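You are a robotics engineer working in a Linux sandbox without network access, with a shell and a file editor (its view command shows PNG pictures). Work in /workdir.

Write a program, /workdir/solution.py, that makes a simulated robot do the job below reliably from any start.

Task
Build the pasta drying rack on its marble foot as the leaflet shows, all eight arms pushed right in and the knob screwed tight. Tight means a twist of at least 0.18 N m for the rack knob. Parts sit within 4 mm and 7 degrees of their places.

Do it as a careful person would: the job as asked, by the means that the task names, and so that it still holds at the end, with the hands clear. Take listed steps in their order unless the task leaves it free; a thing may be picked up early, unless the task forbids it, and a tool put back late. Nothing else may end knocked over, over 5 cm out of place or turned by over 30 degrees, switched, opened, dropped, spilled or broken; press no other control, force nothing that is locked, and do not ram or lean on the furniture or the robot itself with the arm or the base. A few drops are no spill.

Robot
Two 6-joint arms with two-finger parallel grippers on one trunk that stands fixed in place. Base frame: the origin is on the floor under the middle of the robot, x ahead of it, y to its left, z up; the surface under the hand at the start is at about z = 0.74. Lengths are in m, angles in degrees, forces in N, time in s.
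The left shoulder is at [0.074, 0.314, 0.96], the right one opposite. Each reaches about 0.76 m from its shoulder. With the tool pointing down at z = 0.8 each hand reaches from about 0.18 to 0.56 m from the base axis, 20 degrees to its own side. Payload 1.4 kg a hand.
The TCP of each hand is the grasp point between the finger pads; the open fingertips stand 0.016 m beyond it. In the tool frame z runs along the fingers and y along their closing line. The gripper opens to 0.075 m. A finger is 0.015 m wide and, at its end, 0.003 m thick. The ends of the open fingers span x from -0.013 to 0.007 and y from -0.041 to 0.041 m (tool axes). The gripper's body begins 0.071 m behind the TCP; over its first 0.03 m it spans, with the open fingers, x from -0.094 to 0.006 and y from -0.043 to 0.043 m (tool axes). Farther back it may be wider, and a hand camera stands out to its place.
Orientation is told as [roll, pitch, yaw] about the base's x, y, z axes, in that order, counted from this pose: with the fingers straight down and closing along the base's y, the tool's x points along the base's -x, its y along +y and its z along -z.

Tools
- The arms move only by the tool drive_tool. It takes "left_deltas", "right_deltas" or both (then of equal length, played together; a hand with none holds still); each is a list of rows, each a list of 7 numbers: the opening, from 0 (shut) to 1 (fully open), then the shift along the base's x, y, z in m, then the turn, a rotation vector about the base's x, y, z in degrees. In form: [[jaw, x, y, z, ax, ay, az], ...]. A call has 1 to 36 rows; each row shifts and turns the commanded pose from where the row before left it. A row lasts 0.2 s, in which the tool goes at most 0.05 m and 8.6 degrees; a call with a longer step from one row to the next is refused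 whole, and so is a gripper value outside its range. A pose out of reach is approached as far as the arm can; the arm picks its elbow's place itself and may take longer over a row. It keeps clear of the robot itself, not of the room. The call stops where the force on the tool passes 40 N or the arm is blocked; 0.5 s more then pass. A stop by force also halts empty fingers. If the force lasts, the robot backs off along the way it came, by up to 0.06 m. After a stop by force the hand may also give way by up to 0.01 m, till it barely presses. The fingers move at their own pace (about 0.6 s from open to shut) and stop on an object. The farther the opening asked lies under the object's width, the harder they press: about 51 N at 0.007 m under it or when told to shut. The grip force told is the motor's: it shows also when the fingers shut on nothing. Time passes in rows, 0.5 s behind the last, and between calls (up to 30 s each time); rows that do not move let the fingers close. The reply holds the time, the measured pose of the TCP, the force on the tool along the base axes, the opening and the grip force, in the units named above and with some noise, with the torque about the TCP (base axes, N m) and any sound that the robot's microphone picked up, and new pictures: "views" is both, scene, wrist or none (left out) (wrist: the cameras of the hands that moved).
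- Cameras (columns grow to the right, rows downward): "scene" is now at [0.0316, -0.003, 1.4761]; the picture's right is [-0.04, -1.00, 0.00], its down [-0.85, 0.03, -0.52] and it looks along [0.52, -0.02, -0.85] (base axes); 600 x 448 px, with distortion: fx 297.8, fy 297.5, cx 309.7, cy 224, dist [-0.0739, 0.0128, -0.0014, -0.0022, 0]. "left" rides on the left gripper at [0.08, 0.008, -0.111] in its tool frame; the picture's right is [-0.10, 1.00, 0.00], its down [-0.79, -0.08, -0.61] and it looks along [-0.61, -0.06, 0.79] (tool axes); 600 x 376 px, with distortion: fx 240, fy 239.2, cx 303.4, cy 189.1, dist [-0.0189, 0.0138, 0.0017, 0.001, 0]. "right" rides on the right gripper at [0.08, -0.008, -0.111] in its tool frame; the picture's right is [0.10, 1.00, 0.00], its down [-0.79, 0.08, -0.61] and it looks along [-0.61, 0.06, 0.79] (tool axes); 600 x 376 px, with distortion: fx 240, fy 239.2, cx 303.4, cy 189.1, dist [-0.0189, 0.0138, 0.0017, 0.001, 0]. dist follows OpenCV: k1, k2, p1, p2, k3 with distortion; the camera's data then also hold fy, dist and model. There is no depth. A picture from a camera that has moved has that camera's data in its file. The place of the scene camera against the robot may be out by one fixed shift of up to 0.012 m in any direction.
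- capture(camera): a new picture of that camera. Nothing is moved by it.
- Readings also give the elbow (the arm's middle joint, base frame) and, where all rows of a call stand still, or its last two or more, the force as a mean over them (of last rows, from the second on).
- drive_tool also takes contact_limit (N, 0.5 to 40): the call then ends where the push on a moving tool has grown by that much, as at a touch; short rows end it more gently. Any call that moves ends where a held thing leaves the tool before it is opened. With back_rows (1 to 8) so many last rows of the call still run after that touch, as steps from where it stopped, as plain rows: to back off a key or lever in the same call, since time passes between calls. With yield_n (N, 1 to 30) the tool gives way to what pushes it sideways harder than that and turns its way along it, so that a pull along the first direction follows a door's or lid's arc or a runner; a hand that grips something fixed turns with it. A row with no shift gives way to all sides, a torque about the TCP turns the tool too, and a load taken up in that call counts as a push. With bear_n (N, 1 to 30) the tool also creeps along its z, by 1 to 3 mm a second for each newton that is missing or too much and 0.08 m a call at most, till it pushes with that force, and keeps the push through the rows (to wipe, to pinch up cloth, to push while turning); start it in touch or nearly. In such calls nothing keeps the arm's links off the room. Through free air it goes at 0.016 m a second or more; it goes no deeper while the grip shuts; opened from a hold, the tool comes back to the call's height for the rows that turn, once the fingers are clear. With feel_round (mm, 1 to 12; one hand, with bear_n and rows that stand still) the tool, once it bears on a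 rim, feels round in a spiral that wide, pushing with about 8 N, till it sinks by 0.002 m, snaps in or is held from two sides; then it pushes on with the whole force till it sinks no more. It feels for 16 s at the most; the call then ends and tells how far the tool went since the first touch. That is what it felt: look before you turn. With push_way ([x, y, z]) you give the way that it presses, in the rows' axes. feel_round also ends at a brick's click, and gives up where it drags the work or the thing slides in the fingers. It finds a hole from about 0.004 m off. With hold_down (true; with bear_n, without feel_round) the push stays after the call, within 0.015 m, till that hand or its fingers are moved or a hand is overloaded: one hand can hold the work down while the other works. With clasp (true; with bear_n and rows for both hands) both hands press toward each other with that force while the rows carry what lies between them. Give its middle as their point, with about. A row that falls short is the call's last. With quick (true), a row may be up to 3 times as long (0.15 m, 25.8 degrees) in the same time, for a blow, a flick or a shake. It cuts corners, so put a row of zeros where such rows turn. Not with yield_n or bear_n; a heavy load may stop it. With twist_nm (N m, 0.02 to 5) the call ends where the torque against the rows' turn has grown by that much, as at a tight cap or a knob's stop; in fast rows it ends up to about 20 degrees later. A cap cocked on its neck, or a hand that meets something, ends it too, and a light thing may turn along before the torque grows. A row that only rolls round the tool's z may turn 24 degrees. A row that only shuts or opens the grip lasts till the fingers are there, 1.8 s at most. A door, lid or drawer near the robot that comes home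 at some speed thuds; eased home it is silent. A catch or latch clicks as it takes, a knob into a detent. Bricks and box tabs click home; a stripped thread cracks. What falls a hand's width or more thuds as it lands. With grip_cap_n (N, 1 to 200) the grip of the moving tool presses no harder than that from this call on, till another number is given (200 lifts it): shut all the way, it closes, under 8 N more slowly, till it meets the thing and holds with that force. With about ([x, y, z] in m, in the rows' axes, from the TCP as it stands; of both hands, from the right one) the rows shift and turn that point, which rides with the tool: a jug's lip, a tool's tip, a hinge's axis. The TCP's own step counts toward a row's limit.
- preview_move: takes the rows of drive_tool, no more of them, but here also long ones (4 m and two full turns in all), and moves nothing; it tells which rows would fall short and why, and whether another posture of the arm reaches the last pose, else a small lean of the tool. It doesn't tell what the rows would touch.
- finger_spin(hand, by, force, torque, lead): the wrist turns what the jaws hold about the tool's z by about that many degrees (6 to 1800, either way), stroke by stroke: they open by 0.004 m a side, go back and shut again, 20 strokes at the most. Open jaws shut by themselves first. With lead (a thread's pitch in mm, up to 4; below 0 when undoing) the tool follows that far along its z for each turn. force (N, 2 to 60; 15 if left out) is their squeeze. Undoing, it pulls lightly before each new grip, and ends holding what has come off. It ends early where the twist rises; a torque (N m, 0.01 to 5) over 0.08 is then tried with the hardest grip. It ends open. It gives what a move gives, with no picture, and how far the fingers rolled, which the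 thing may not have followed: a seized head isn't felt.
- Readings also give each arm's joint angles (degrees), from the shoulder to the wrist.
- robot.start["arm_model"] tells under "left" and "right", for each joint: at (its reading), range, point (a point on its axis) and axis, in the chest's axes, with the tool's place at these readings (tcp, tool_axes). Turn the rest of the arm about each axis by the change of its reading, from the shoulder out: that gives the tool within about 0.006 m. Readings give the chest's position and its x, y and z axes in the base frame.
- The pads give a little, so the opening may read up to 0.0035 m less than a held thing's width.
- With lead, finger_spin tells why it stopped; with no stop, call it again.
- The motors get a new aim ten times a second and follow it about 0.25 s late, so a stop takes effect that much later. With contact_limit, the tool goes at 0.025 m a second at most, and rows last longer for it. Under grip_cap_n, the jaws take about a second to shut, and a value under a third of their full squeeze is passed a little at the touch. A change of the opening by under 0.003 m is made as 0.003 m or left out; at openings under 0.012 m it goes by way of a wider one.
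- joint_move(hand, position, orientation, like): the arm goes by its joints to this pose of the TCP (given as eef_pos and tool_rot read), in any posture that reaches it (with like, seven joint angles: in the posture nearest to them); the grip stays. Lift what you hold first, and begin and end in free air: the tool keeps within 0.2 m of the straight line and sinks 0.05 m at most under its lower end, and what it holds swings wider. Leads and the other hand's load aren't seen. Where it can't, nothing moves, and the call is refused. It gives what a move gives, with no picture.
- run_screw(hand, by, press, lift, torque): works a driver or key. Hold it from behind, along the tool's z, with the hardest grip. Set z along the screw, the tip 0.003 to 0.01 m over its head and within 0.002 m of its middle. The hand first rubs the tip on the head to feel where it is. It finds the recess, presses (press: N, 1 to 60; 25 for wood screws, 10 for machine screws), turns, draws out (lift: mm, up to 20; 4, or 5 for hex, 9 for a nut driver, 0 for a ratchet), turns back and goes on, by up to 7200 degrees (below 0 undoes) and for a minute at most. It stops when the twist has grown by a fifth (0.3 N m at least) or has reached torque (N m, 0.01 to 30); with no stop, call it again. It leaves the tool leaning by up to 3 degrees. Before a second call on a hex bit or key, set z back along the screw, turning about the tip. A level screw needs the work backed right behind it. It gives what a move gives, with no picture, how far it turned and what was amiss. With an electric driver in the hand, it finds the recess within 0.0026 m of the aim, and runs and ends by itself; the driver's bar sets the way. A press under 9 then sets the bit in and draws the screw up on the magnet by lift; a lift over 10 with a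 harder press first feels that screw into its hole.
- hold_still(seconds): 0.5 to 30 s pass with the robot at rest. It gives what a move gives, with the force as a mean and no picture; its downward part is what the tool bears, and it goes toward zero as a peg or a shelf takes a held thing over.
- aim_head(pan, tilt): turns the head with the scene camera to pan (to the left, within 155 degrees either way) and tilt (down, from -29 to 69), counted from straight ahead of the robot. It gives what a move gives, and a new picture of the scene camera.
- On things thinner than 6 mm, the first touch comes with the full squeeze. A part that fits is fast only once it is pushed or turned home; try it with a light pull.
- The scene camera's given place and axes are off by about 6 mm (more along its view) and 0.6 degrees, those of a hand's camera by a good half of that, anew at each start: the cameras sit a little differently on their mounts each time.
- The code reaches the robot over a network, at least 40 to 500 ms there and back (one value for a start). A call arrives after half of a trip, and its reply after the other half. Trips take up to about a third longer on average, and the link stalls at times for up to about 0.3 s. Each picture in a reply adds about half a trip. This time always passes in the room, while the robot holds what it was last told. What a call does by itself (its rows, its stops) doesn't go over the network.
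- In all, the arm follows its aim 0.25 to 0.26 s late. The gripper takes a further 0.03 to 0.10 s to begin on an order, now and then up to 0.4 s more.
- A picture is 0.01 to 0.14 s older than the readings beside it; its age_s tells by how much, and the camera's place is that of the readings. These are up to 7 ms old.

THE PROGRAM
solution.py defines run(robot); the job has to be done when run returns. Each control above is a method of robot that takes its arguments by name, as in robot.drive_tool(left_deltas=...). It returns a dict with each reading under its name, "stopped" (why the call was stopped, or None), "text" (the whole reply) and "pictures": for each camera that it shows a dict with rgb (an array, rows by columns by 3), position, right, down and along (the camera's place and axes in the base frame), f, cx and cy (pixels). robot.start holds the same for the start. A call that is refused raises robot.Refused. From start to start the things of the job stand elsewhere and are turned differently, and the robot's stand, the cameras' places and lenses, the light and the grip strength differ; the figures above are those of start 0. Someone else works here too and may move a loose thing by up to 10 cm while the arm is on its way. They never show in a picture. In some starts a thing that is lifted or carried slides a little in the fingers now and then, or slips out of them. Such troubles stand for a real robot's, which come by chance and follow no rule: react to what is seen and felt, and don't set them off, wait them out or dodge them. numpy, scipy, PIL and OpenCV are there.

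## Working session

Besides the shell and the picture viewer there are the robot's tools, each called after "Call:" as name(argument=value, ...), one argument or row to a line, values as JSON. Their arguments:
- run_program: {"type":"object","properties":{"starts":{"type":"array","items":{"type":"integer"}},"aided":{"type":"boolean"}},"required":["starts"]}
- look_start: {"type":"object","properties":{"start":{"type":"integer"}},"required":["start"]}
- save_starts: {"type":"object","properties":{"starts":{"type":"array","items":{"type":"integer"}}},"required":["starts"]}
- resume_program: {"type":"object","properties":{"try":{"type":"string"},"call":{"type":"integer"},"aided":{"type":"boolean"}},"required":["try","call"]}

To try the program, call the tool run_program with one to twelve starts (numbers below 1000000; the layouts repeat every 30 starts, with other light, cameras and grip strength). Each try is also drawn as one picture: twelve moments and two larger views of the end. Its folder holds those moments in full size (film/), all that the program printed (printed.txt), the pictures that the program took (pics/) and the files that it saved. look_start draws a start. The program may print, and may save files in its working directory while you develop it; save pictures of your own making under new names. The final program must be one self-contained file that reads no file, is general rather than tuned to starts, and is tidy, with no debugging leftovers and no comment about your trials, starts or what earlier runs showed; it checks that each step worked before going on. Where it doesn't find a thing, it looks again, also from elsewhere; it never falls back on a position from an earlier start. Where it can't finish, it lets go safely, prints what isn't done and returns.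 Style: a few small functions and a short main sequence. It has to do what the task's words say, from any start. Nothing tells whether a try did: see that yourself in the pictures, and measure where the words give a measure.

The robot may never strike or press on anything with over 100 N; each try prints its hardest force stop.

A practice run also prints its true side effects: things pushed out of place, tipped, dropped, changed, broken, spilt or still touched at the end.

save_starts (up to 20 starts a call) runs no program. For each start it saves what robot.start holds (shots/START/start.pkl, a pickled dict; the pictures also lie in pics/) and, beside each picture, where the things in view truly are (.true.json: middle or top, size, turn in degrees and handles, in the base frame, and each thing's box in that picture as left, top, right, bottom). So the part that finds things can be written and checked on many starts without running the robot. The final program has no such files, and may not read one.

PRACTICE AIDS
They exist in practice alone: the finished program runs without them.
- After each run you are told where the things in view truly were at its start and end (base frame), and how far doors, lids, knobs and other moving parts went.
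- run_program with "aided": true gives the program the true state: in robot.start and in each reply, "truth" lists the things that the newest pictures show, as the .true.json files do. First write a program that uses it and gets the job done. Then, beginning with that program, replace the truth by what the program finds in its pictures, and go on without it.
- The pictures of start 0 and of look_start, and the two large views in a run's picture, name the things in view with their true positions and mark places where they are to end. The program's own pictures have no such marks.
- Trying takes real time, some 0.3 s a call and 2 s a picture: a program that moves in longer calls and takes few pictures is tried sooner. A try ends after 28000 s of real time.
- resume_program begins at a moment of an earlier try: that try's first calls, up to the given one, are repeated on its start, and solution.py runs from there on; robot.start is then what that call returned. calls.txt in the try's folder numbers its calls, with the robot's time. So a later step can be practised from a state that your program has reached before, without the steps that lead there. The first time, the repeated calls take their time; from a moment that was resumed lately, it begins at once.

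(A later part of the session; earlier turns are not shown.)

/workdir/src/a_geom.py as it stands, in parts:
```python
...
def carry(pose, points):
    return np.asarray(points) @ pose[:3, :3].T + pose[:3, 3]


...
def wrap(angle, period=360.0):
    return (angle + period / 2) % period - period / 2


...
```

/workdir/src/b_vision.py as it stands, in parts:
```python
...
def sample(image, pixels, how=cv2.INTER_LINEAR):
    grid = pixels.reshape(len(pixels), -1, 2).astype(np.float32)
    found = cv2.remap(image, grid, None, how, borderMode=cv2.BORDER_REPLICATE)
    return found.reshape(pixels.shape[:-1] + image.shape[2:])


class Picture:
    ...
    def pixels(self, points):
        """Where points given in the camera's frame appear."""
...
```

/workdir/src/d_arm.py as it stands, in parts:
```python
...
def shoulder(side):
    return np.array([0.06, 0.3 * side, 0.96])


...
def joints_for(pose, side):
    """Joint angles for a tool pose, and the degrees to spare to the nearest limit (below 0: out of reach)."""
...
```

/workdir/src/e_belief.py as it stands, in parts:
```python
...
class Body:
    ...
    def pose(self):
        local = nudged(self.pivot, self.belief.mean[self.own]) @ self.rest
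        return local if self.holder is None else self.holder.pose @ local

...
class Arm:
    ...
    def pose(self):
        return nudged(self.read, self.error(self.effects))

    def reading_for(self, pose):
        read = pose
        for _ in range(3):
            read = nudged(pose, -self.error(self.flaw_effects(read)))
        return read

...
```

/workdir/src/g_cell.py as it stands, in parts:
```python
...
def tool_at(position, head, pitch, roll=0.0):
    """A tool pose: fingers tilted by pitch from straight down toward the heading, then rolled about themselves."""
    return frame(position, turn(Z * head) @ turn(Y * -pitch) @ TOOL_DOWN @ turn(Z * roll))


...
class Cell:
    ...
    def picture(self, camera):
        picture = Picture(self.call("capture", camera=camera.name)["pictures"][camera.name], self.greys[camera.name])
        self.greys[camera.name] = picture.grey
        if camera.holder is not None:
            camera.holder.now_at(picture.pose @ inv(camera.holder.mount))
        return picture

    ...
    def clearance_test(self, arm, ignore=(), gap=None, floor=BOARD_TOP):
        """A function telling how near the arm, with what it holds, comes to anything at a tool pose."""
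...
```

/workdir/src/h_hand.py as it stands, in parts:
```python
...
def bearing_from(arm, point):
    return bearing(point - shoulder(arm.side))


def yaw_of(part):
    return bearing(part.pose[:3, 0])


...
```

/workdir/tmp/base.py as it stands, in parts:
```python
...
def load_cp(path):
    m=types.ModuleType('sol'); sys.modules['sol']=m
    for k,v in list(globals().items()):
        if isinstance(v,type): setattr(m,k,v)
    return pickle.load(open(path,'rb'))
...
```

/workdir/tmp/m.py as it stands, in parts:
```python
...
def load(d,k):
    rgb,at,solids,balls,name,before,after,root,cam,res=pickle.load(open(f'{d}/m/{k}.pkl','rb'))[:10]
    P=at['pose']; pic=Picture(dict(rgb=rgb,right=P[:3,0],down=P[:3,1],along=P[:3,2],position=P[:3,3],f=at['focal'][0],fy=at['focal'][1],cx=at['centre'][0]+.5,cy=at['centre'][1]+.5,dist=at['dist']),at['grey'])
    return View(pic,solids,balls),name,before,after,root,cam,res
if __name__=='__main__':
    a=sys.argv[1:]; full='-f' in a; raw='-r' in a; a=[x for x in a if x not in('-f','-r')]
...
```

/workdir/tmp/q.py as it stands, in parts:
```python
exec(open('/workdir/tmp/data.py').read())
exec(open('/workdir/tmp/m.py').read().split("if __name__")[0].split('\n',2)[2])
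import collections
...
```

```bash
cd /workdir && for s in 146 139 137 148; do echo "#### $s"; grep -E "===|TROUBLE|line up|to go|seated|pushed|\] in |TRUE" runs/029_start$s/log.txt | grep -v checkpoint | cut -c1-210; done
```

```text
#### 146
[0 0s] === step 0 finding the parts
[35 124s] === step 1 placing the foot
[49 154s] === step 2 the post
[67 196s] line up (0.2 -0.6 -1.0 | -0.0 0.2 0.0)
[69 198s] to go (-0.4 -1.1 -26.3 | 0.2 -0.5 0.2)
[69 198s] TROUBLE Trouble('the post did not enter the socket') ['fit_post']
[76 207s] line up (0.5 0.9 0.6 | 0.2 -0.1 0.2)
[77 207s] line up (0.6 0.8 0.5 | 0.2 -0.0 0.2)
[79 210s] to go (0.6 -1.2 -19.3 | -0.1 0.0 -0.4)
[84 215s] seated (-0.0 -0.1 -2.3 | 0.0 -0.2 -0.1)
[84 215s] === step 3 the light hub
[103 255s] line up (-0.0 -0.0 0.6 | -0.2 -0.3 0.0)
[105 260s] lowest 0.045 to go (0.6 -0.3 -46.0 | -0.2 0.0 0.1)
[109 264s] seated (-0.0 0.2 -0.6 | 0.1 0.1 0.2)
[109 264s] === step 4 the lower arms
[141 320s] line up (-1.4 -0.3 0.5 | 0.1 0.2 -0.1)
[142 324s] pushed -0.006751409326023472
[146 328s] in (0.8 0.3 4.0)
[178 389s] line up (-1.2 -1.7 1.2 | -0.2 0.1 -0.4)
[181 391s] line up (0.1 0.1 1.0 | 0.1 0.4 0.1)
[182 396s] pushed 0.006362558610297664
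[186 400s] in (-0.1 -0.0 3.7)
[186 400s] TROUBLE Lost('the rack arm is not where it was') ['fit_arms', 'fit_dowel', 'push_home']
[207 438s] line up (-0.6 -1.9 1.7 | -0.2 -0.1 -0.4)
[210 440s] line up (-0.8 0.2 0.6 | 0.2 0.1 -0.1)
[211 445s] pushed -0.0012321442326846954
[215 448s] in (6.3 -4.8 6.6)
[226 467s] pushed -0.007137424794790348
[230 470s] in (0.1 -1.1 3.1)
[232 475s] TROUBLE OutOfReach('the left arm has no way to reach there') ['fit_arms', 'fit_dowel', 'take_dowel', 'take', 'cheapest']
[234 478s] TROUBLE OutOfReach('the left arm has no way to reach there') ['fit_arms', 'fit_dowel', 'take_dowel', 'take', 'cheapest']
[236 480s] TROUBLE OutOfReach('the left arm has no way to reach there') ['fit_arms', 'fit_dowel', 'take_dowel', 'take', 'cheapest']
[238 482s] TROUBLE OutOfReach('the left arm has no way to reach there') ['fit_arms', 'fit_dowel', 'take_dowel', 'take', 'cheapest']
[240 485s] TROUBLE OutOfReach('the left arm has no way to reach there') ['fit_arms', 'fit_dowel', 'take_dowel', 'take', 'cheapest']
[242 487s] TROUBLE OutOfReach('the left arm has no way to reach there') ['fit_arms', 'fit_dowel', 'take_dowel', 'take', 'cheapest']
#### 139
[0 0s] === step 0 finding the parts
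[13 48s] TROUBLE Lost('the marble foot is not where it was') ['learn_arms', 'confirm']
[48 170s] === step 1 placing the foot
[63 206s] === step 2 the post
[84 256s] line up (-0.1 -1.3 0.7 | -0.0 0.0 -0.4)
[86 258s] line up (-0.4 0.3 0.1 | -0.0 0.2 0.1)
[88 261s] to go (0.8 -0.3 -23.2 | 0.1 -0.3 -0.1)
[93 266s] seated (0.1 -0.0 -2.6 | 0.3 0.1 0.1)
[93 266s] TROUBLE Trouble('the rack post is not down on its seat') ['fit_post', 'confirm_seated']
[113 336s] TROUBLE Trouble('the rack post was not found') ['fit_post', 'take', 'find']
[131 400s] TROUBLE Trouble('the rack post was not found') ['fit_post', 'take', 'find']
[142 442s] TROUBLE Trouble('the right arm was stopped: out of reach') ['fit_post', 'take', 'find', 'look_round', 'watch', 'travel']
[159 493s] TROUBLE Trouble('the rack post was not found') ['fit_post', 'take', 'find']
[178 558s] TROUBLE Trouble('the rack post was not found') ['fit_post', 'take', 'find']
[196 621s] TROUBLE Trouble('the rack post was not found') ['fit_post', 'take', 'find']
#### 137
[0 0s] === step 0 finding the parts
[12 42s] TROUBLE Lost('the marble foot is not where it was') ['learn_arms', 'confirm']
[40 136s] === step 1 placing the foot
[55 165s] === step 2 the post
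[68 192s] TROUBLE Lost('the rack post is not where it was') ['fit_post', 'take', 'shut_on']
[82 223s] TROUBLE Lost('the rack post is not where it was') ['fit_post', 'take', 'shut_on']
[96 254s] TROUBLE Lost('the rack post is not where it was') ['fit_post', 'take', 'shut_on']
[109 284s] TROUBLE Trouble('the right arm was stopped: stopped in row 2 (right hand): the force on the tool passed its limit at 42 N (the readings are from after the stop); the commanded pose is now the measure
[123 308s] TROUBLE Lost('the rack post is not where it was') ['fit_post', 'take', 'shut_on']
[135 331s] TROUBLE Trouble('the right arm was stopped: stopped in row 3 (right hand): the force on the tool passed its limit at 40 N (the readings are from after the stop); the commanded pose is now the measure
[150 358s] TROUBLE OutOfReach('the right arm has no way to reach there') ['fit_post', 'best_seat', 'cheapest']
#### 148
[0 0s] === step 0 finding the parts
[33 107s] === step 1 placing the foot
[48 134s] === step 2 the post
[59 152s] TROUBLE OutOfReach('the right arm has no way to reach there') ['fit_post', 'best_seat', 'cheapest']
[59 152s] TROUBLE OutOfReach('the right arm has no way to reach there') ['fit_post', 'best_seat', 'cheapest']
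[59 152s] TROUBLE OutOfReach('the right arm has no way to reach there') ['fit_post', 'best_seat', 'cheapest']
[59 152s] TROUBLE OutOfReach('the right arm has no way to reach there') ['fit_post', 'best_seat', 'cheapest']
[59 152s] TROUBLE OutOfReach('the right arm has no way to reach there') ['fit_post', 'best_seat', 'cheapest']
[59 152s] TROUBLE OutOfReach('the right arm has no way to reach there') ['fit_post', 'best_seat', 'cheapest']
[59 152s] TROUBLE OutOfReach('the right arm has no way to reach there') ['fit_post', 'best_seat', 'cheapest']
```

```bash
cd /workdir && grep -n "=== step 2" -A60 runs/029_start148/log.txt | cut -c1-260 | head -70
```

```text
130:[48 134s] === step 2 the post
131-[49 137s]     R 15r (-49.2 -258.7 111.2 | -0.6 0.3 -34.0) -> (401.1 -320.4 968.2) F[-0.39, -0.28, -0.9] T[-0.02, -0.02, 0.01] gap 0.0748    
132-[50 137s] #82 right sees marble foot: True q0.84 n316 |x|1.1 step (-0.1 -3.0 -1.8 | -0.3 0.1 0.1) est-true (11.1 5.7 -0.1) yaw -59.0 tilt 0
133-[50 137s] #83 right sees rack knob: None q0.00 n0 |x|0.0 step (0.0 0.0 0.0 | 0.0 0.0 0.0) est-true (7.0 0.8 -3.5) yaw 109.0 tilt 0
134-[50 137s] #84 right sees rack post: True q1.00 n163 |x|1.3 step (0.6 1.5 1.4 | 0.5 -0.0 -0.3) est-true (9.2 3.3 -1.4) yaw -94.0 tilt 90
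135-[50 137s] #85 right sees rack arm: None q0.00 n0 |x|0.0 step (0.0 0.0 0.0 | 0.0 0.0 0.0) est-true (13.2 13.6 -2.8) yaw -79.0 tilt 11
136-[50 137s] #86 right sees rack arm: None q0.00 n0 |x|0.0 step (0.0 0.0 0.0 | 0.0 0.0 0.0) est-true (14.4 13.7 -3.0) yaw -79.0 tilt 11
137-[50 137s] #87 right sees wooden washer: True q0.98 n95 |x|0.4 step (-0.0 -0.1 0.4 | -0.2 -0.4 0.2) est-true (8.7 1.0 -3.1) yaw 86.0 tilt 0
138-[50 137s] #88 right sees rack arm: None q0.00 n0 |x|0.0 step (0.0 0.0 0.0 | 0.0 0.0 0.0) est-true (-17.6 11.1 -11.0) yaw -79.0 tilt 11
139-[50 137s] #89 right sees rack arm: None q0.00 n0 |x|0.0 step (0.0 0.0 0.0 | 0.0 0.0 0.0) est-true (15.6 12.7 -1.8) yaw -79.0 tilt 11
140-[50 137s] #90 right sees wooden spacer: True q0.90 n97 |x|0.6 step (-0.5 0.6 0.7 | -0.0 0.2 -0.0) est-true (10.4 4.2 -1.4) yaw 174.0 tilt 0
141-[50 137s] #91 right sees dark hub: True q0.91 n169 |x|0.9 step (-0.9 1.0 1.5 | 0.2 -0.1 -0.3) est-true (8.8 1.5 -1.5) yaw -94.0 tilt 0
142-[50 137s] #92 right sees rack arm: None q0.00 n0 |x|0.0 step (0.0 0.0 0.0 | 0.0 0.0 0.0) est-true (-19.8 6.1 -2.2) yaw -79.0 tilt 11
143-[50 137s] #93 right sees rack arm: None q0.00 n0 |x|0.0 step (0.0 0.0 0.0 | 0.0 0.0 0.0) est-true (16.2 10.3 -0.5) yaw -79.0 tilt 11
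144-[50 137s] #94 right sees rack arm: None q0.60 n13 |x|0.4 step (-0.8 -0.1 0.6 | -0.1 -0.0 -0.1) est-true (-19.4 6.0 -1.9) yaw -79.0 tilt 11
145-[50 137s] #95 right sees light hub: True q0.91 n114 |x|0.5 step (0.0 -0.2 -0.8 | -0.1 0.1 0.0) est-true (13.1 1.0 -0.1) yaw -54.0 tilt 0
146-[51 144s]     R 22r (84.7 -2.8 -115.0 | 1.2 28.7 -1.0) -> (485.9 -322.6 854.2) F[-7.01, -0.37, -0.57] T[-0.02, -0.03, 0.0] gap 0.0418    
147-[52 144s] #96 right sees rack post: True q0.98 n228 |x|1.2 step (-1.4 -0.4 -2.0 | -0.0 0.1 -0.1) est-true (8.7 3.3 -1.2) yaw -94.0 tilt 90
148-[53 145s]     R 5r (-3.5 -0.7 -42.6 | 0.2 0.1 -0.0) -> (482.4 -324.2 812.4) F[0.37, 0.15, 1.32] T[0.04, 0.0, -0.03] gap 0.0418    
149-[54 145s] #97 right sees rack post: True q0.99 n189 |x|1.5 step (0.4 -1.2 -0.3 | 0.1 -0.0 -0.1) est-true (8.6 3.2 -1.3) yaw -94.0 tilt 90
150-[55 147s]     R 5r (-1.9 -0.4 -37.7 | 0.2 -0.1 0.1) -> (479.7 -323.9 775.1) F[-1.22, 0.35, 0.44] T[0.01, -0.04, 0.04] gap 0.0418    
151-[56 148s]     R 3r (0.8 -0.3 -3.4 | -0.1 -0.1 -0.4) -> (480.8 -324.0 771.8) F[-4.85, 0.39, 1.21] T[0.0, 0.03, 0.01] gap 0.0418    
152-[57 149s]     R 1r (0.0 0.0 0.0 | 0.0 0.0 0.0) -> (480.9 -323.8 771.7) F[0.45, 0.26, 0.71] T[0.02, 0.14, 0.0] gap 0.0275    
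153-[58 152s]     R 9r (1.5 -0.2 69.8 | 0.0 0.0 0.0) -> (482.9 -324.4 838.3) F[3.19, -0.21, -2.14] T[-0.04, -0.03, 0.0] gap 0.0275    
154-[59 152s] #98 right sees rack post: True q0.96 n95 |x|1.3 step (0.1 0.7 1.8 | -0.1 0.6 -0.1) est-true (8.6 2.1 -0.4) yaw -94.0 tilt 90
155-[59 152s] TROUBLE OutOfReach('the right arm has no way to reach there') ['fit_post', 'best_seat', 'cheapest']
156-[59 152s] TROUBLE OutOfReach('the right arm has no way to reach there') ['fit_post', 'best_seat', 'cheapest']
157-[59 152s] TROUBLE OutOfReach('the right arm has no way to reach there') ['fit_post', 'best_seat', 'cheapest']
158-[59 152s] TROUBLE OutOfReach('the right arm has no way to reach there') ['fit_post', 'best_seat', 'cheapest']
159-[59 152s] TROUBLE OutOfReach('the right arm has no way to reach there') ['fit_post', 'best_seat', 'cheapest']
160-[59 152s] TROUBLE OutOfReach('the right arm has no way to reach there') ['fit_post', 'best_seat', 'cheapest']
161-[59 152s] TROUBLE OutOfReach('the right arm has no way to reach there') ['fit_post', 'best_seat', 'cheapest']
162-[59 152s] Traceback (most recent call last):
163-  File "solution.py", line 1673, in run
164-    try: main(robot)
165-         ~~~~^^^^^^^
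166-  File "solution.py", line 1693, in main
167-    def main(robot): steps(Cell(Spy(robot)))
168-                     ~~~~~^^^^^^^^^^^^^^^^^^
169-  File "solution.py", line 1688, in steps
170-    L('=== step',i,title); persist(cell,step,*a); checkpoint(str(i),cell)
171-                           ~~~~~~~^^^^^^^^^^^^^^
172-  File "solution.py", line 1586, in persist
173-    raise Trouble(reason)
174-sol.Trouble: the right arm has no way to reach there
175-
```

```bash
cd /workdir && grep -n "=== step 2" -A50 runs/029_start137/log.txt | cut -c1-260 | head -60
```

```text
148:[55 165s] === step 2 the post
149-[56 169s]     R 14r (-94.6 -232.0 115.6 | -0.2 -0.1 -31.3) -> (413.9 -382.0 975.4) F[4.73, -1.25, 1.54] T[-0.06, -0.02, 0.0] gap 0.0749    
150-[57 169s] #94 right sees marble foot: True q0.91 n339 |x|1.9 step (-2.0 -4.7 -3.4 | -0.6 0.2 -0.0) est-true (0.3 -11.0 -0.1) yaw -72.0 tilt 0
151-[57 169s] #95 right sees rack post: True q0.86 n163 |x|1.3 step (-0.8 -1.7 0.2 | -0.1 -0.0 -0.2) est-true (0.3 -12.1 -0.7) yaw -90.0 tilt 90
152-[57 169s] #96 right sees dark hub: True q0.82 n51 |x|2.1 step (-3.5 0.5 -0.3 | 0.1 -0.0 -0.3) est-true (-1.0 -14.5 -1.4) yaw 82.0 tilt 0
153-[57 169s] #97 right sees rack knob: None q0.00 n0 |x|0.0 step (0.0 0.0 0.0 | 0.0 0.0 0.0) est-true (0.5 -9.3 0.3) yaw 57.0 tilt 0
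154-[57 169s] #98 right sees rack arm: None q0.00 n0 |x|0.0 step (0.0 0.0 0.0 | 0.0 0.0 0.0) est-true (3.5 -2.0 -2.8) yaw -92.0 tilt 11
155-[57 169s] #99 right sees rack arm: None q0.00 n0 |x|0.0 step (0.0 0.0 0.0 | 0.0 0.0 0.0) est-true (3.6 -2.2 -2.3) yaw -92.0 tilt 11
156-[57 169s] #100 right sees wooden washer: True q0.99 n85 |x|1.0 step (-0.7 0.4 -0.2 | -0.1 0.1 0.1) est-true (0.6 -14.6 -1.9) yaw 90.0 tilt 0
157-[57 169s] #101 right sees rack arm: None q0.00 n0 |x|0.0 step (0.0 0.0 0.0 | 0.0 0.0 0.0) est-true (4.8 -3.4 -2.2) yaw -92.0 tilt 11
158-[57 169s] #102 right sees rack arm: None q0.00 n0 |x|0.0 step (0.0 0.0 0.0 | 0.0 0.0 0.0) est-true (5.1 -2.9 -2.0) yaw -92.0 tilt 11
159-[57 169s] #103 right sees wooden spacer: True q0.99 n95 |x|1.2 step (-4.2 4.2 5.9 | 0.3 0.1 0.1) est-true (3.9 -14.7 -3.3) yaw -142.0 tilt 0
160-[57 169s] #104 right sees light hub: True q0.92 n117 |x|0.4 step (-0.1 -0.2 0.2 | -0.1 -0.1 0.3) est-true (5.2 -17.1 -1.7) yaw 50.0 tilt 0
161-[57 169s] #105 right sees rack arm: None q0.00 n3 |x|1.2 step (1.2 -0.1 -2.2 | 0.3 -0.2 0.5) est-true (5.7 -5.7 -0.0) yaw -92.0 tilt 11
162-[57 169s] #106 right sees rack arm: None q0.00 n4 |x|0.6 step (-1.0 0.2 -0.3 | -0.1 0.0 -0.1) est-true (8.0 -5.6 -1.5) yaw -92.0 tilt 11
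163-[58 176s]     R 23r (77.5 -26.8 -126.7 | 2.5 28.7 13.5) -> (492.8 -407.3 849.7) F[0.42, -0.58, 0.19] T[0.04, 0.0, -0.01] gap 0.0419    
164-[59 176s] #107 right sees rack post: True q0.96 n224 |x|1.0 step (0.5 -1.4 -1.7 | 0.1 -0.2 0.3) est-true (-0.2 -11.9 -0.6) yaw -90.0 tilt 90
165-[60 178s]     R 5r (-2.1 -1.4 -42.4 | -0.0 0.1 0.6) -> (491.0 -410.9 809.0) F[0.05, 0.01, 1.33] T[0.06, 0.01, -0.03] gap 0.0419    
166-[61 178s] #108 right sees rack post: True q0.92 n194 |x|2.2 step (0.1 -1.8 -0.4 | 0.2 -0.0 -0.2) est-true (-0.2 -12.0 -0.7) yaw -90.0 tilt 90
167-[62 180s]     R 5r (-2.6 0.7 -38.7 | 0.4 -0.5 -0.2) -> (487.5 -411.2 771.6) F[1.13, -0.05, 3.65] T[-0.01, 0.06, -0.02] gap 0.0419    
168-[63 182s]     R 3r (1.0 1.5 -4.2 | 0.3 -0.2 -0.1) -> (485.9 -410.1 769.1) F[0.79, -0.24, 5.6] T[0.03, 0.06, -0.06] gap 0.0419    
169-[64 183s]     R 3r (1.9 0.3 -1.2 | 0.2 -0.4 -0.1) -> (486.1 -409.2 768.5) F[4.33, -1.77, 6.77] T[0.09, -0.02, -0.02] gap 0.042    
170-[65 184s]     R 3r (1.2 -0.2 -0.5 | 0.0 -0.3 -0.1) -> (486.0 -409.3 768.2) F[-6.07, 1.48, 7.39] T[0.05, -0.05, 0.04] gap 0.042    
171-[66 186s]     R 3r (1.3 -0.2 -0.4 | -0.1 -0.2 -0.1) -> (486.1 -409.2 768.1) F[-6.58, 1.28, 7.61] T[0.04, -0.07, 0.06] gap 0.042    
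172-[67 191s]     R 1r (0.0 0.0 0.0 | 0.0 0.0 0.0) -> (486.5 -409.6 767.9) F[-2.46, -0.06, 8.46] T[0.08, -0.03, 0.0] gap 0.0338    
173-[68 192s]     R 1r (0.0 0.0 0.0 | 0.0 0.0 0.0) -> (486.5 -410.7 768.0) F[3.19, -3.02, 8.21] T[0.23, -0.05, -0.03] gap 0.0426    
174-[68 192s] TROUBLE Lost('the rack post is not where it was') ['fit_post', 'take', 'shut_on']
175-[69 195s]     R 7r (0.2 -0.1 50.1 | -0.0 -0.0 0.0) -> (493.5 -410.2 809.5) F[-0.01, 0.03, -1.66] T[-0.05, -0.01, -0.01] gap 0.0428    
176-[70 200s]     R 22r (-79.6 23.5 165.8 | -2.9 -27.0 -13.8) -> (413.0 -383.6 977.4) F[4.27, -1.46, 1.0] T[0.01, 0.05, 0.01] gap 0.0748    
177-[71 200s] #109 right sees marble foot: True q0.90 n331 |x|1.0 step (-0.9 -1.8 -1.8 | -0.4 0.1 -0.1) est-true (0.9 -9.7 -0.1) yaw -72.0 tilt 0
178-[71 200s] #110 right sees rack post: True q0.61 n168 |x|2.0 step (-0.2 2.1 -1.2 | 0.2 -0.0 -0.3) est-true (-0.3 -13.6 -0.7) yaw -91.0 tilt 90
179-[71 200s] #111 right sees dark hub: True q0.84 n49 |x|0.5 step (-0.6 0.3 -0.1 | -0.1 0.0 0.0) est-true (0.0 -18.0 -1.5) yaw 83.0 tilt 0
180-[71 200s] #112 right sees rack knob: None q0.00 n0 |x|0.0 step (0.0 0.0 0.0 | 0.0 0.0 0.0) est-true (0.5 -9.0 0.1) yaw 57.0 tilt 0
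181-[71 200s] #113 right sees rack arm: None q0.00 n0 |x|0.0 step (0.0 0.0 0.0 | 0.0 0.0 0.0) est-true (3.5 -1.9 -2.7) yaw -92.0 tilt 11
182-[71 200s] #114 right sees rack arm: None q0.00 n0 |x|0.0 step (0.0 0.0 0.0 | 0.0 0.0 0.0) est-true (3.6 -2.1 -2.2) yaw -92.0 tilt 11
183-[71 200s] #115 right sees wooden washer: True q0.99 n83 |x|1.1 step (-0.1 0.7 0.1 | -0.2 -0.2 0.2) est-true (1.5 -17.9 -1.9) yaw 89.0 tilt 0
184-[71 200s] #116 right sees rack arm: None q0.00 n0 |x|0.0 step (0.0 0.0 0.0 | 0.0 0.0 0.0) est-true (4.9 -3.3 -2.1) yaw -92.0 tilt 11
185-[71 200s] #117 right sees rack arm: None q0.00 n0 |x|0.0 step (0.0 0.0 0.0 | 0.0 0.0 0.0) est-true (5.1 -2.8 -1.9) yaw -92.0 tilt 11
186-[71 200s] #118 right sees wooden spacer: True q0.92 n87 |x|1.8 step (-0.9 1.4 1.9 | -0.0 -0.0 -0.9) est-true (3.0 -17.4 -2.2) yaw -142.0 tilt 0
187-[71 200s] #119 right sees light hub: True q0.69 n115 |x|1.2 step (0.2 -0.8 0.2 | 0.0 -0.1 -0.1) est-true (7.6 -17.5 -2.2) yaw 48.0 tilt 0
188-[71 200s] #120 right sees rack arm: None q0.00 n5 |x|1.4 step (0.8 0.1 -2.6 | 0.1 -0.2 0.3) est-true (5.7 -5.4 0.0) yaw -92.0 tilt 11
189-[71 200s] #121 right sees rack arm: None q0.35 n8 |x|0.5 step (-0.9 0.1 0.2 | -0.1 0.0 -0.1) est-true (8.0 -5.3 -1.5) yaw -92.0 tilt 11
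190-[72 207s]     R 23r (79.8 -23.3 -130.9 | 2.4 28.2 13.2) -> (493.3 -407.1 848.2) F[-7.94, 1.52, -0.59] T[-0.02, 0.0, -0.02] gap 0.0418    
191-[73 207s] #122 right sees rack post: True q0.96 n231 |x|1.4 step (0.6 2.2 -0.1 | 0.0 0.0 -0.4) est-true (-0.1 -13.5 -0.7) yaw -91.0 tilt 90
192-[74 209s]     R 5r (-2.1 0.8 -41.3 | 0.1 0.5 0.1) -> (491.2 -406.9 808.1) F[-3.89, 1.01, 1.41] T[-0.01, -0.01, 0.0] gap 0.0418    
193-[75 209s] #123 right sees rack post: True q0.93 n190 |x|0.8 step (-0.1 0.3 -0.1 | 0.1 0.0 -0.2) est-true (-0.1 -13.5 -0.7) yaw -91.0 tilt 90
194-[76 211s]     R 5r (-2.0 0.2 -38.1 | 0.0 -0.1 0.0) -> (488.9 -406.9 771.9) F[-1.87, 0.03, 4.6] T[0.01, -0.07, 0.0] gap 0.0418    
195-[77 212s]     R 3r (-0.0 0.7 -4.8 | 0.1 -0.2 0.1) -> (485.9 -406.6 767.4) F[0.58, -0.48, 7.93] T[0.1, 0.02, 0.0] gap 0.0418    
196-[78 214s]     R 3r (2.1 0.2 -0.2 | 0.1 -0.7 -0.2) -> (485.9 -406.0 767.3) F[-0.97, -0.16, 7.46] T[0.12, -0.07, 0.04] gap 0.0417    
197-[79 215s]     R 3r (1.5 -0.1 -0.1 | 0.0 -0.4 -0.1) -> (486.0 -405.5 767.2) F[-3.4, -0.41, 7.71] T[0.18, 0.02, 0.03] gap 0.0417    
198-[80 216s]     R 3r (1.4 -0.4 -0.0 | 0.1 -0.3 -0.2) -> (486.0 -406.2 767.4) F[-3.43, 0.69, 6.01] T[0.06, 0.07, 0.05] gap 0.0418    
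```

```bash
cd /workdir && python3 tmp/m.py 029_start137 -f 2 700 95 107 108 110
```

```text
(no output)
```

View /workdir/tmp/a.png

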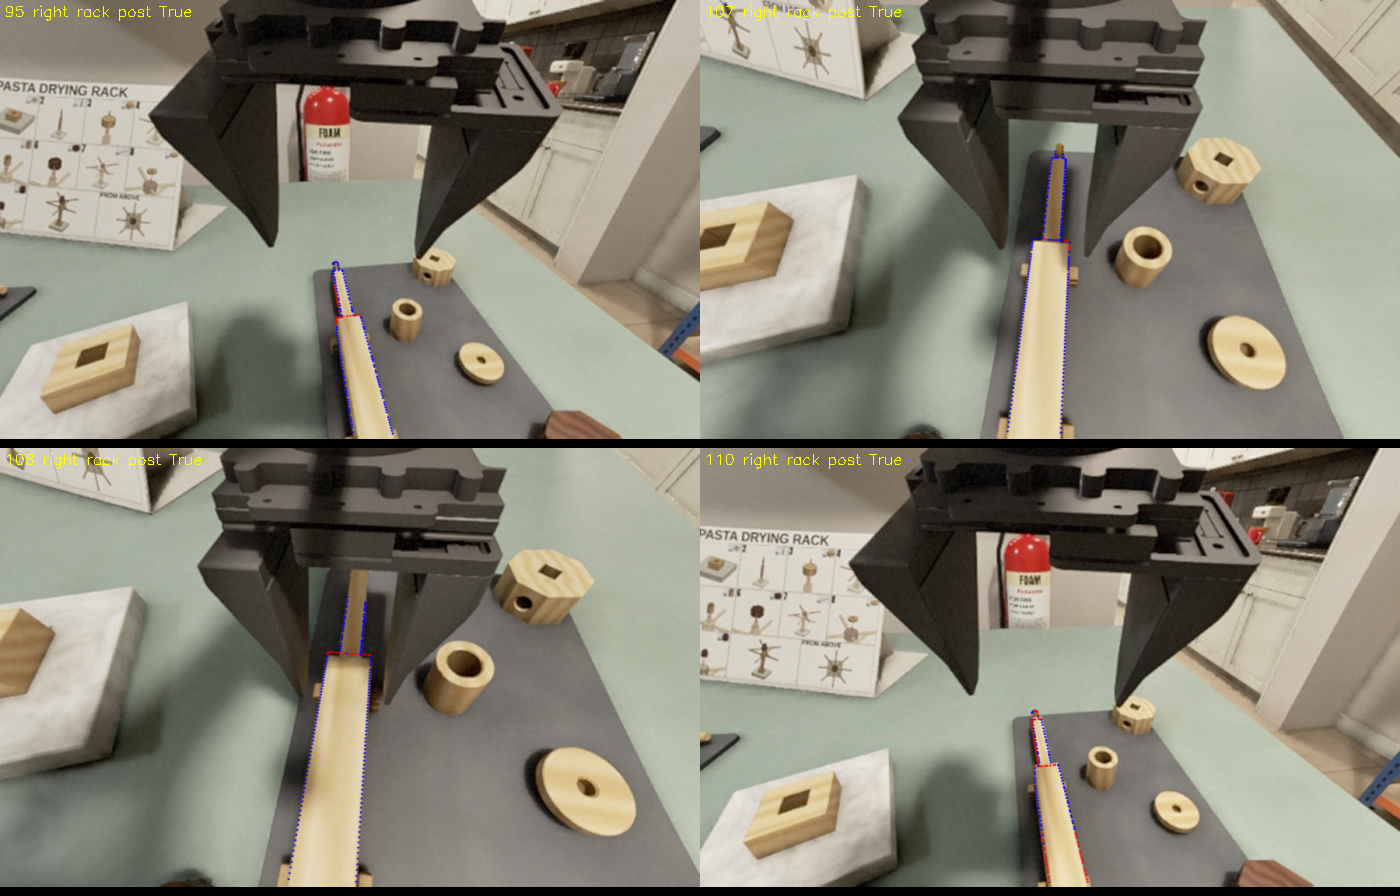

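```bash
cd /workdir && cat > tmp/crad.py <<'E'
exec(open('/workdir/tmp/m.py').read().split("if __name__")[0])
ims=[]
for d,k in (('runs/029_start137',107),('runs/029_start148',96),('runs/029_start137',108),('runs/029_start148',84)):
    v,name,before,after,root,cam,res=load(d,k)
    # rectify on the plane through the post's bottom face
    up=after[:3,:3].T@(v.picture.pose[:3,:3].T@Z); ax=np.argmax(abs(up)); u=np.eye(3)[ax]*np.sign(up[ax]); s=np.cross(Z,u)
    a,b=np.meshgrid(np.arange(-0.02,0.29,0.00025),np.arange(-0.04,0.04,0.00025))
    P=a[...,None]*Z+b[...,None]*s-0.014*u
    im=sample(v.picture.rgb,v.picture.pixels(carry(after,P)),cv2.INTER_CUBIC).clip(0,255).astype(np.uint8)[:,:,::-1].copy()
    for t in range(0,290,20): cv2.putText(im,str(t),(int((t+20)*4)-8,12),0,0.4,(0,255,255),1); cv2.line(im,(int((t+20)*4),14),(int((t+20)*4),40),(0,255,255),1)
    ims.append(im)
cv2.imwrite('tmp/a.png',np.vstack(ims))
E
python3 tmp/crad.py
```

```text
(no output)
```

View /workdir/tmp/a.png

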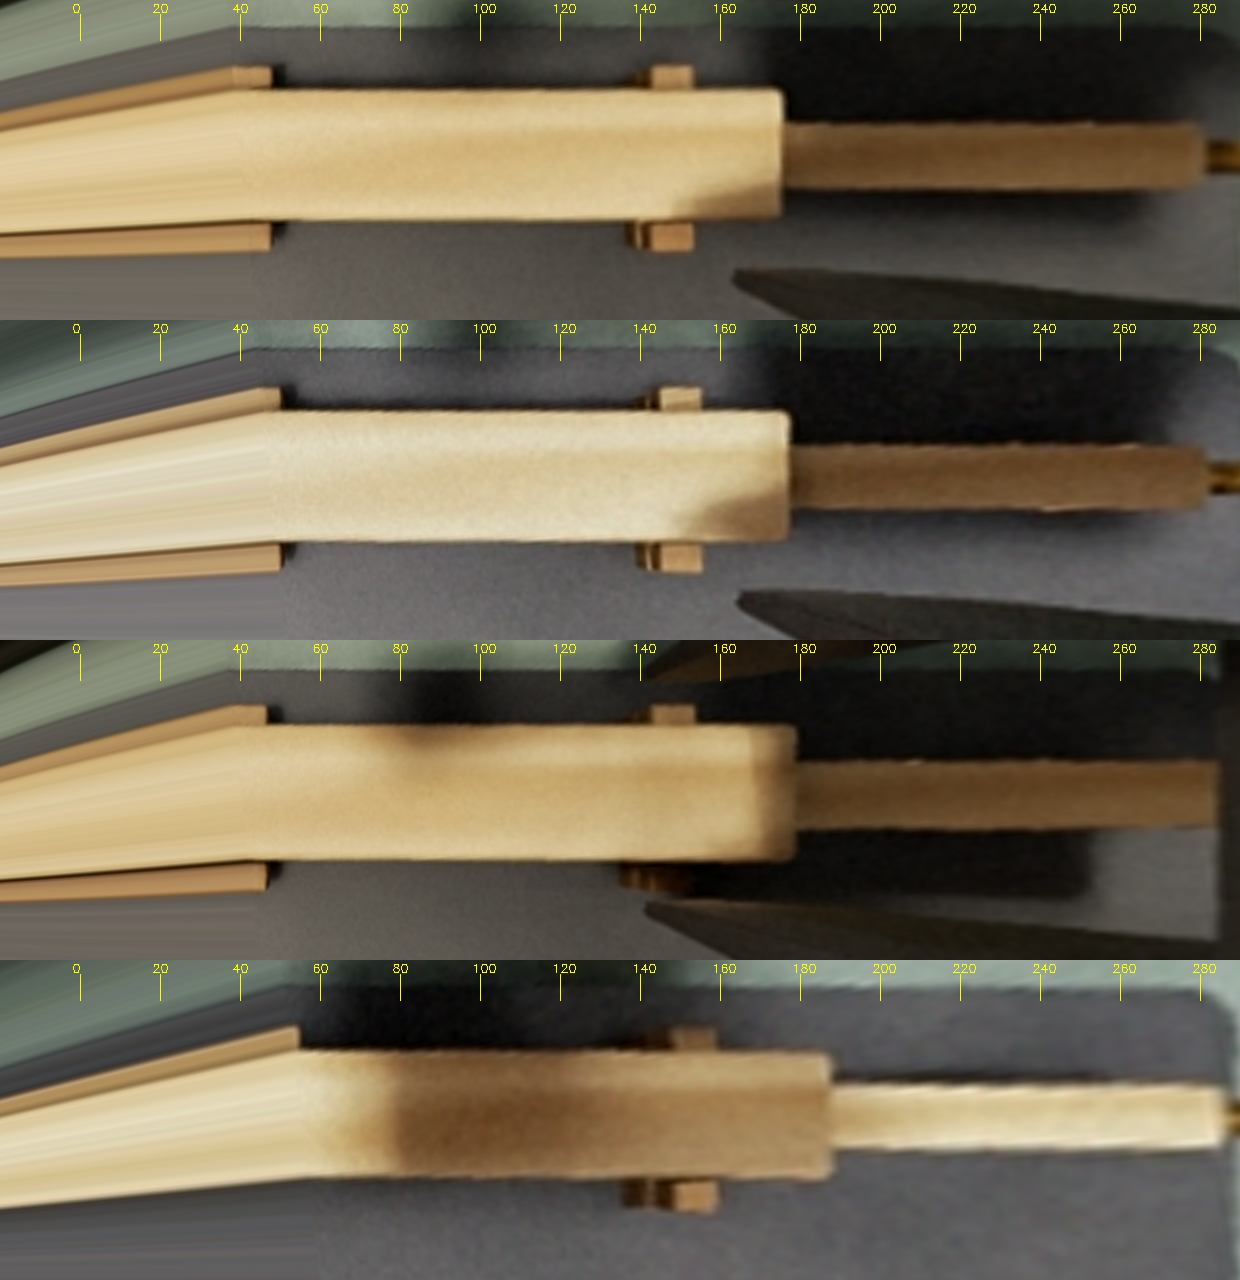

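```bash
cd /workdir && cat > tmp/t1.py <<'E'
exec(open('/workdir/tmp/base.py').read())
for s in (148,137,146,139):
    cell,_,_,_=load_cp(f'runs/029_start{s}/cp_1.pkl')
    foot=cell.rack['marble foot']; arm=cell.right
    print(s,'site',cell.site,'foot',foot.position,yaw_of(foot),bearing_from(arm,foot.position), np.linalg.norm((foot.position-shoulder(-1))[:2]))
    for along in (0.105,0.115,0.125):
      for pitch in (-12,-7,2):
        out=[]
        for a in range(0,360,90):
            head=yaw_of(foot)+a
            if abs(wrap(head-bearing_from(arm,foot.position)))>60: continue
            for up in (0,0.06):
                t=tool_at(foot.position+Z*(0.024+along+up),head,90+pitch)
                j,sp=joints_for(arm.reading_for(t),-1)
                cl=cell.clearance_test(arm,cell.parts)(t)
                out.append(f'{j.round()} sp{sp:.0f} cl{cl*1000:.0f}')
        print(along,pitch,out)
E
python3 tmp/t1.py
```

```text
148 site [ 0.46 -0.06  0.74] foot [ 0.46 -0.06  0.74] 30.73073607563006 31.19961896031143 0.4714098916041915
0.105 -12 ['[ 32.  27.  55. -71.  -1.   2.] sp17 cl41', '[ 32.  12.  53. -54.  -1.   2.] sp32 cl53']
0.105 -7 ['[ 32.  31.  56. -82.  -1.   2.] sp6 cl29', '[ 32.  15.  56. -66.  -1.   2.] sp22 cl53']
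0.105 2 ['[  32.   42.   57. -102.   -1.    2.] sp-14 cl10', '[ 32.  24.  59. -86.  -1.   2.] sp2 cl53']
0.115 -12 ['[ 32.  24.  55. -68.  -1.   2.] sp20 cl51', '[ 32.  10.  52. -52.  -1.   2.] sp33 cl53']
0.115 -7 ['[ 32.  29.  56. -80.  -1.   2.] sp8 cl39', '[ 32.  13.  55. -63.  -1.   2.] sp25 cl53']
0.115 2 ['[ 32.  39.  57. -99.  -1.   2.] sp-11 cl20', '[ 32.  21.  59. -83.  -1.   2.] sp5 cl53']
0.125 -12 ['[ 32.  21.  55. -65.  -1.   2.] sp23 cl53', '[ 32.   8.  51. -49.  -1.   2.] sp34 cl53']
0.125 -7 ['[ 32.  26.  57. -77.  -1.   2.] sp11 cl49', '[ 32.  11.  55. -60.  -1.   2.] sp28 cl53']
0.125 2 ['[ 32.  36.  58. -97.  -1.   2.] sp-9 cl30', '[ 32.  19.  58. -80.  -1.   2.] sp8 cl53']
137 site [ 0.51 -0.17  0.74] foot [ 0.5  -0.17  0.74] 17.960312079847725 16.755254443953483 0.46253154772703087
0.105 -12 ['[ 17.  26.  57. -75.   3.   5.] sp13 cl41', '[ 17.  11.  54. -58.   3.   5.] sp30 cl53']
0.105 -7 ['[ 17.  31.  58. -87.   3.   5.] sp1 cl29', '[ 17.  15.  57. -69.   3.   5.] sp19 cl53']
0.105 2 ['[  17.   42.   59. -107.    3.    5.] sp-19 cl10', '[ 17.  24.  60. -90.   3.   5.] sp-2 cl53']
0.115 -12 ['[ 17.  23.  57. -72.   3.   5.] sp16 cl51', '[ 17.   9.  54. -55.   3.   5.] sp31 cl53']
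0.115 -7 ['[ 17.  28.  58. -84.   3.   5.] sp4 cl39', '[ 17.  12.  57. -66.   3.   5.] sp22 cl53']
0.115 2 ['[  17.   39.   59. -104.    3.    5.] sp-16 cl20', '[ 17.  21.  60. -87.   3.   5.] sp1 cl53']
0.125 -12 ['[ 17.  21.  56. -69.   3.   5.] sp19 cl53', '[ 17.   7.  53. -52.   3.   5.] sp32 cl53']
0.125 -7 ['[ 17.  25.  58. -81.   3.   5.] sp7 cl49', '[ 17.  10.  56. -63.   3.   5.] sp25 cl53']
0.125 2 ['[  17.   36.   60. -102.    3.    5.] sp-14 cl30', '[ 17.  18.  60. -84.   3.   5.] sp4 cl53']
146 site [ 0.48 -0.09  0.74] foot [ 0.49 -0.09  0.74] 114.6843753616725 26.38565280406697 0.47697256912292935
0.105 -12 ['[ 26.  30.  50. -65.  -2.   2.] sp23 cl41', '[ 26.  16.  48. -49.  -2.   2.] sp37 cl53']
0.105 -7 ['[ 26.  34.  51. -76.  -2.   2.] sp12 cl29', '[ 26.  19.  51. -60.  -2.   2.] sp28 cl53']
0.105 2 ['[ 26.  43.  52. -95.  -2.   2.] sp-7 cl10', '[ 26.  27.  54. -80.  -2.   2.] sp8 cl53']
0.115 -12 ['[ 26.  27.  50. -62.  -2.   2.] sp26 cl51', '[ 26.  14.  47. -47.  -2.   2.] sp38 cl53']
0.115 -7 ['[ 26.  31.  51. -73.  -2.   2.] sp15 cl39', '[ 26.  17.  50. -57.  -2.   2.] sp31 cl53']
0.115 2 ['[ 26.  41.  52. -92.  -2.   2.] sp-4 cl20', '[ 26.  25.  53. -77.  -2.   2.] sp11 cl53']
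0.125 -12 ['[ 26.  25.  49. -60.  -2.   2.] sp28 cl53', '[ 26.  12.  46. -44.  -2.   2.] sp39 cl53']
0.125 -7 ['[ 26.  29.  51. -71.  -2.   2.] sp17 cl49', '[ 26.  15.  50. -55.  -2.   2.] sp33 cl53']
0.125 2 ['[ 26.  38.  53. -90.  -2.   2.] sp-2 cl30', '[ 26.  22.  53. -75.  -2.   2.] sp13 cl53']
139 site [0.38 0.04 0.74] foot [0.39 0.04 0.74] 44.69285260488521 45.98221253627624 0.4725469781269538
0.105 -12 ['[ 48.  27.  53. -69.  -3.  -2.] sp19 cl41', '[ 48.  13.  51. -53.  -3.  -2.] sp34 cl53']
0.105 -7 ['[ 48.  32.  55. -81.  -3.  -2.] sp7 cl29', '[ 48.  16.  54. -64.  -3.  -2.] sp24 cl53']
0.105 2 ['[  48.   42.   55. -100.   -3.   -2.] sp-12 cl6', '[ 48.  25.  57. -85.  -3.  -2.] sp3 cl53']
0.115 -12 ['[ 48.  25.  53. -67.  -3.  -2.] sp21 cl51', '[ 48.  11.  50. -51.  -3.  -2.] sp35 cl53']
0.115 -7 ['[ 48.  29.  55. -78.  -3.  -2.] sp10 cl39', '[ 48.  14.  53. -62.  -3.  -2.] sp26 cl53']
0.115 2 ['[ 48.  39.  56. -98.  -3.  -2.] sp-10 cl10', '[ 48.  22.  57. -82.  -3.  -2.] sp6 cl53']
0.125 -12 ['[ 48.  22.  53. -64.  -3.  -2.] sp24 cl53', '[ 48.   9.  49. -48.  -3.  -2.] sp36 cl53']
0.125 -7 ['[ 48.  26.  55. -75.  -3.  -2.] sp13 cl49', '[ 48.  12.  53. -59.  -3.  -2.] sp29 cl53']
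0.125 2 ['[ 48.  36.  56. -95.  -3.  -2.] sp-7 cl20', '[ 48.  19.  56. -79.  -3.  -2.] sp9 cl53']
```

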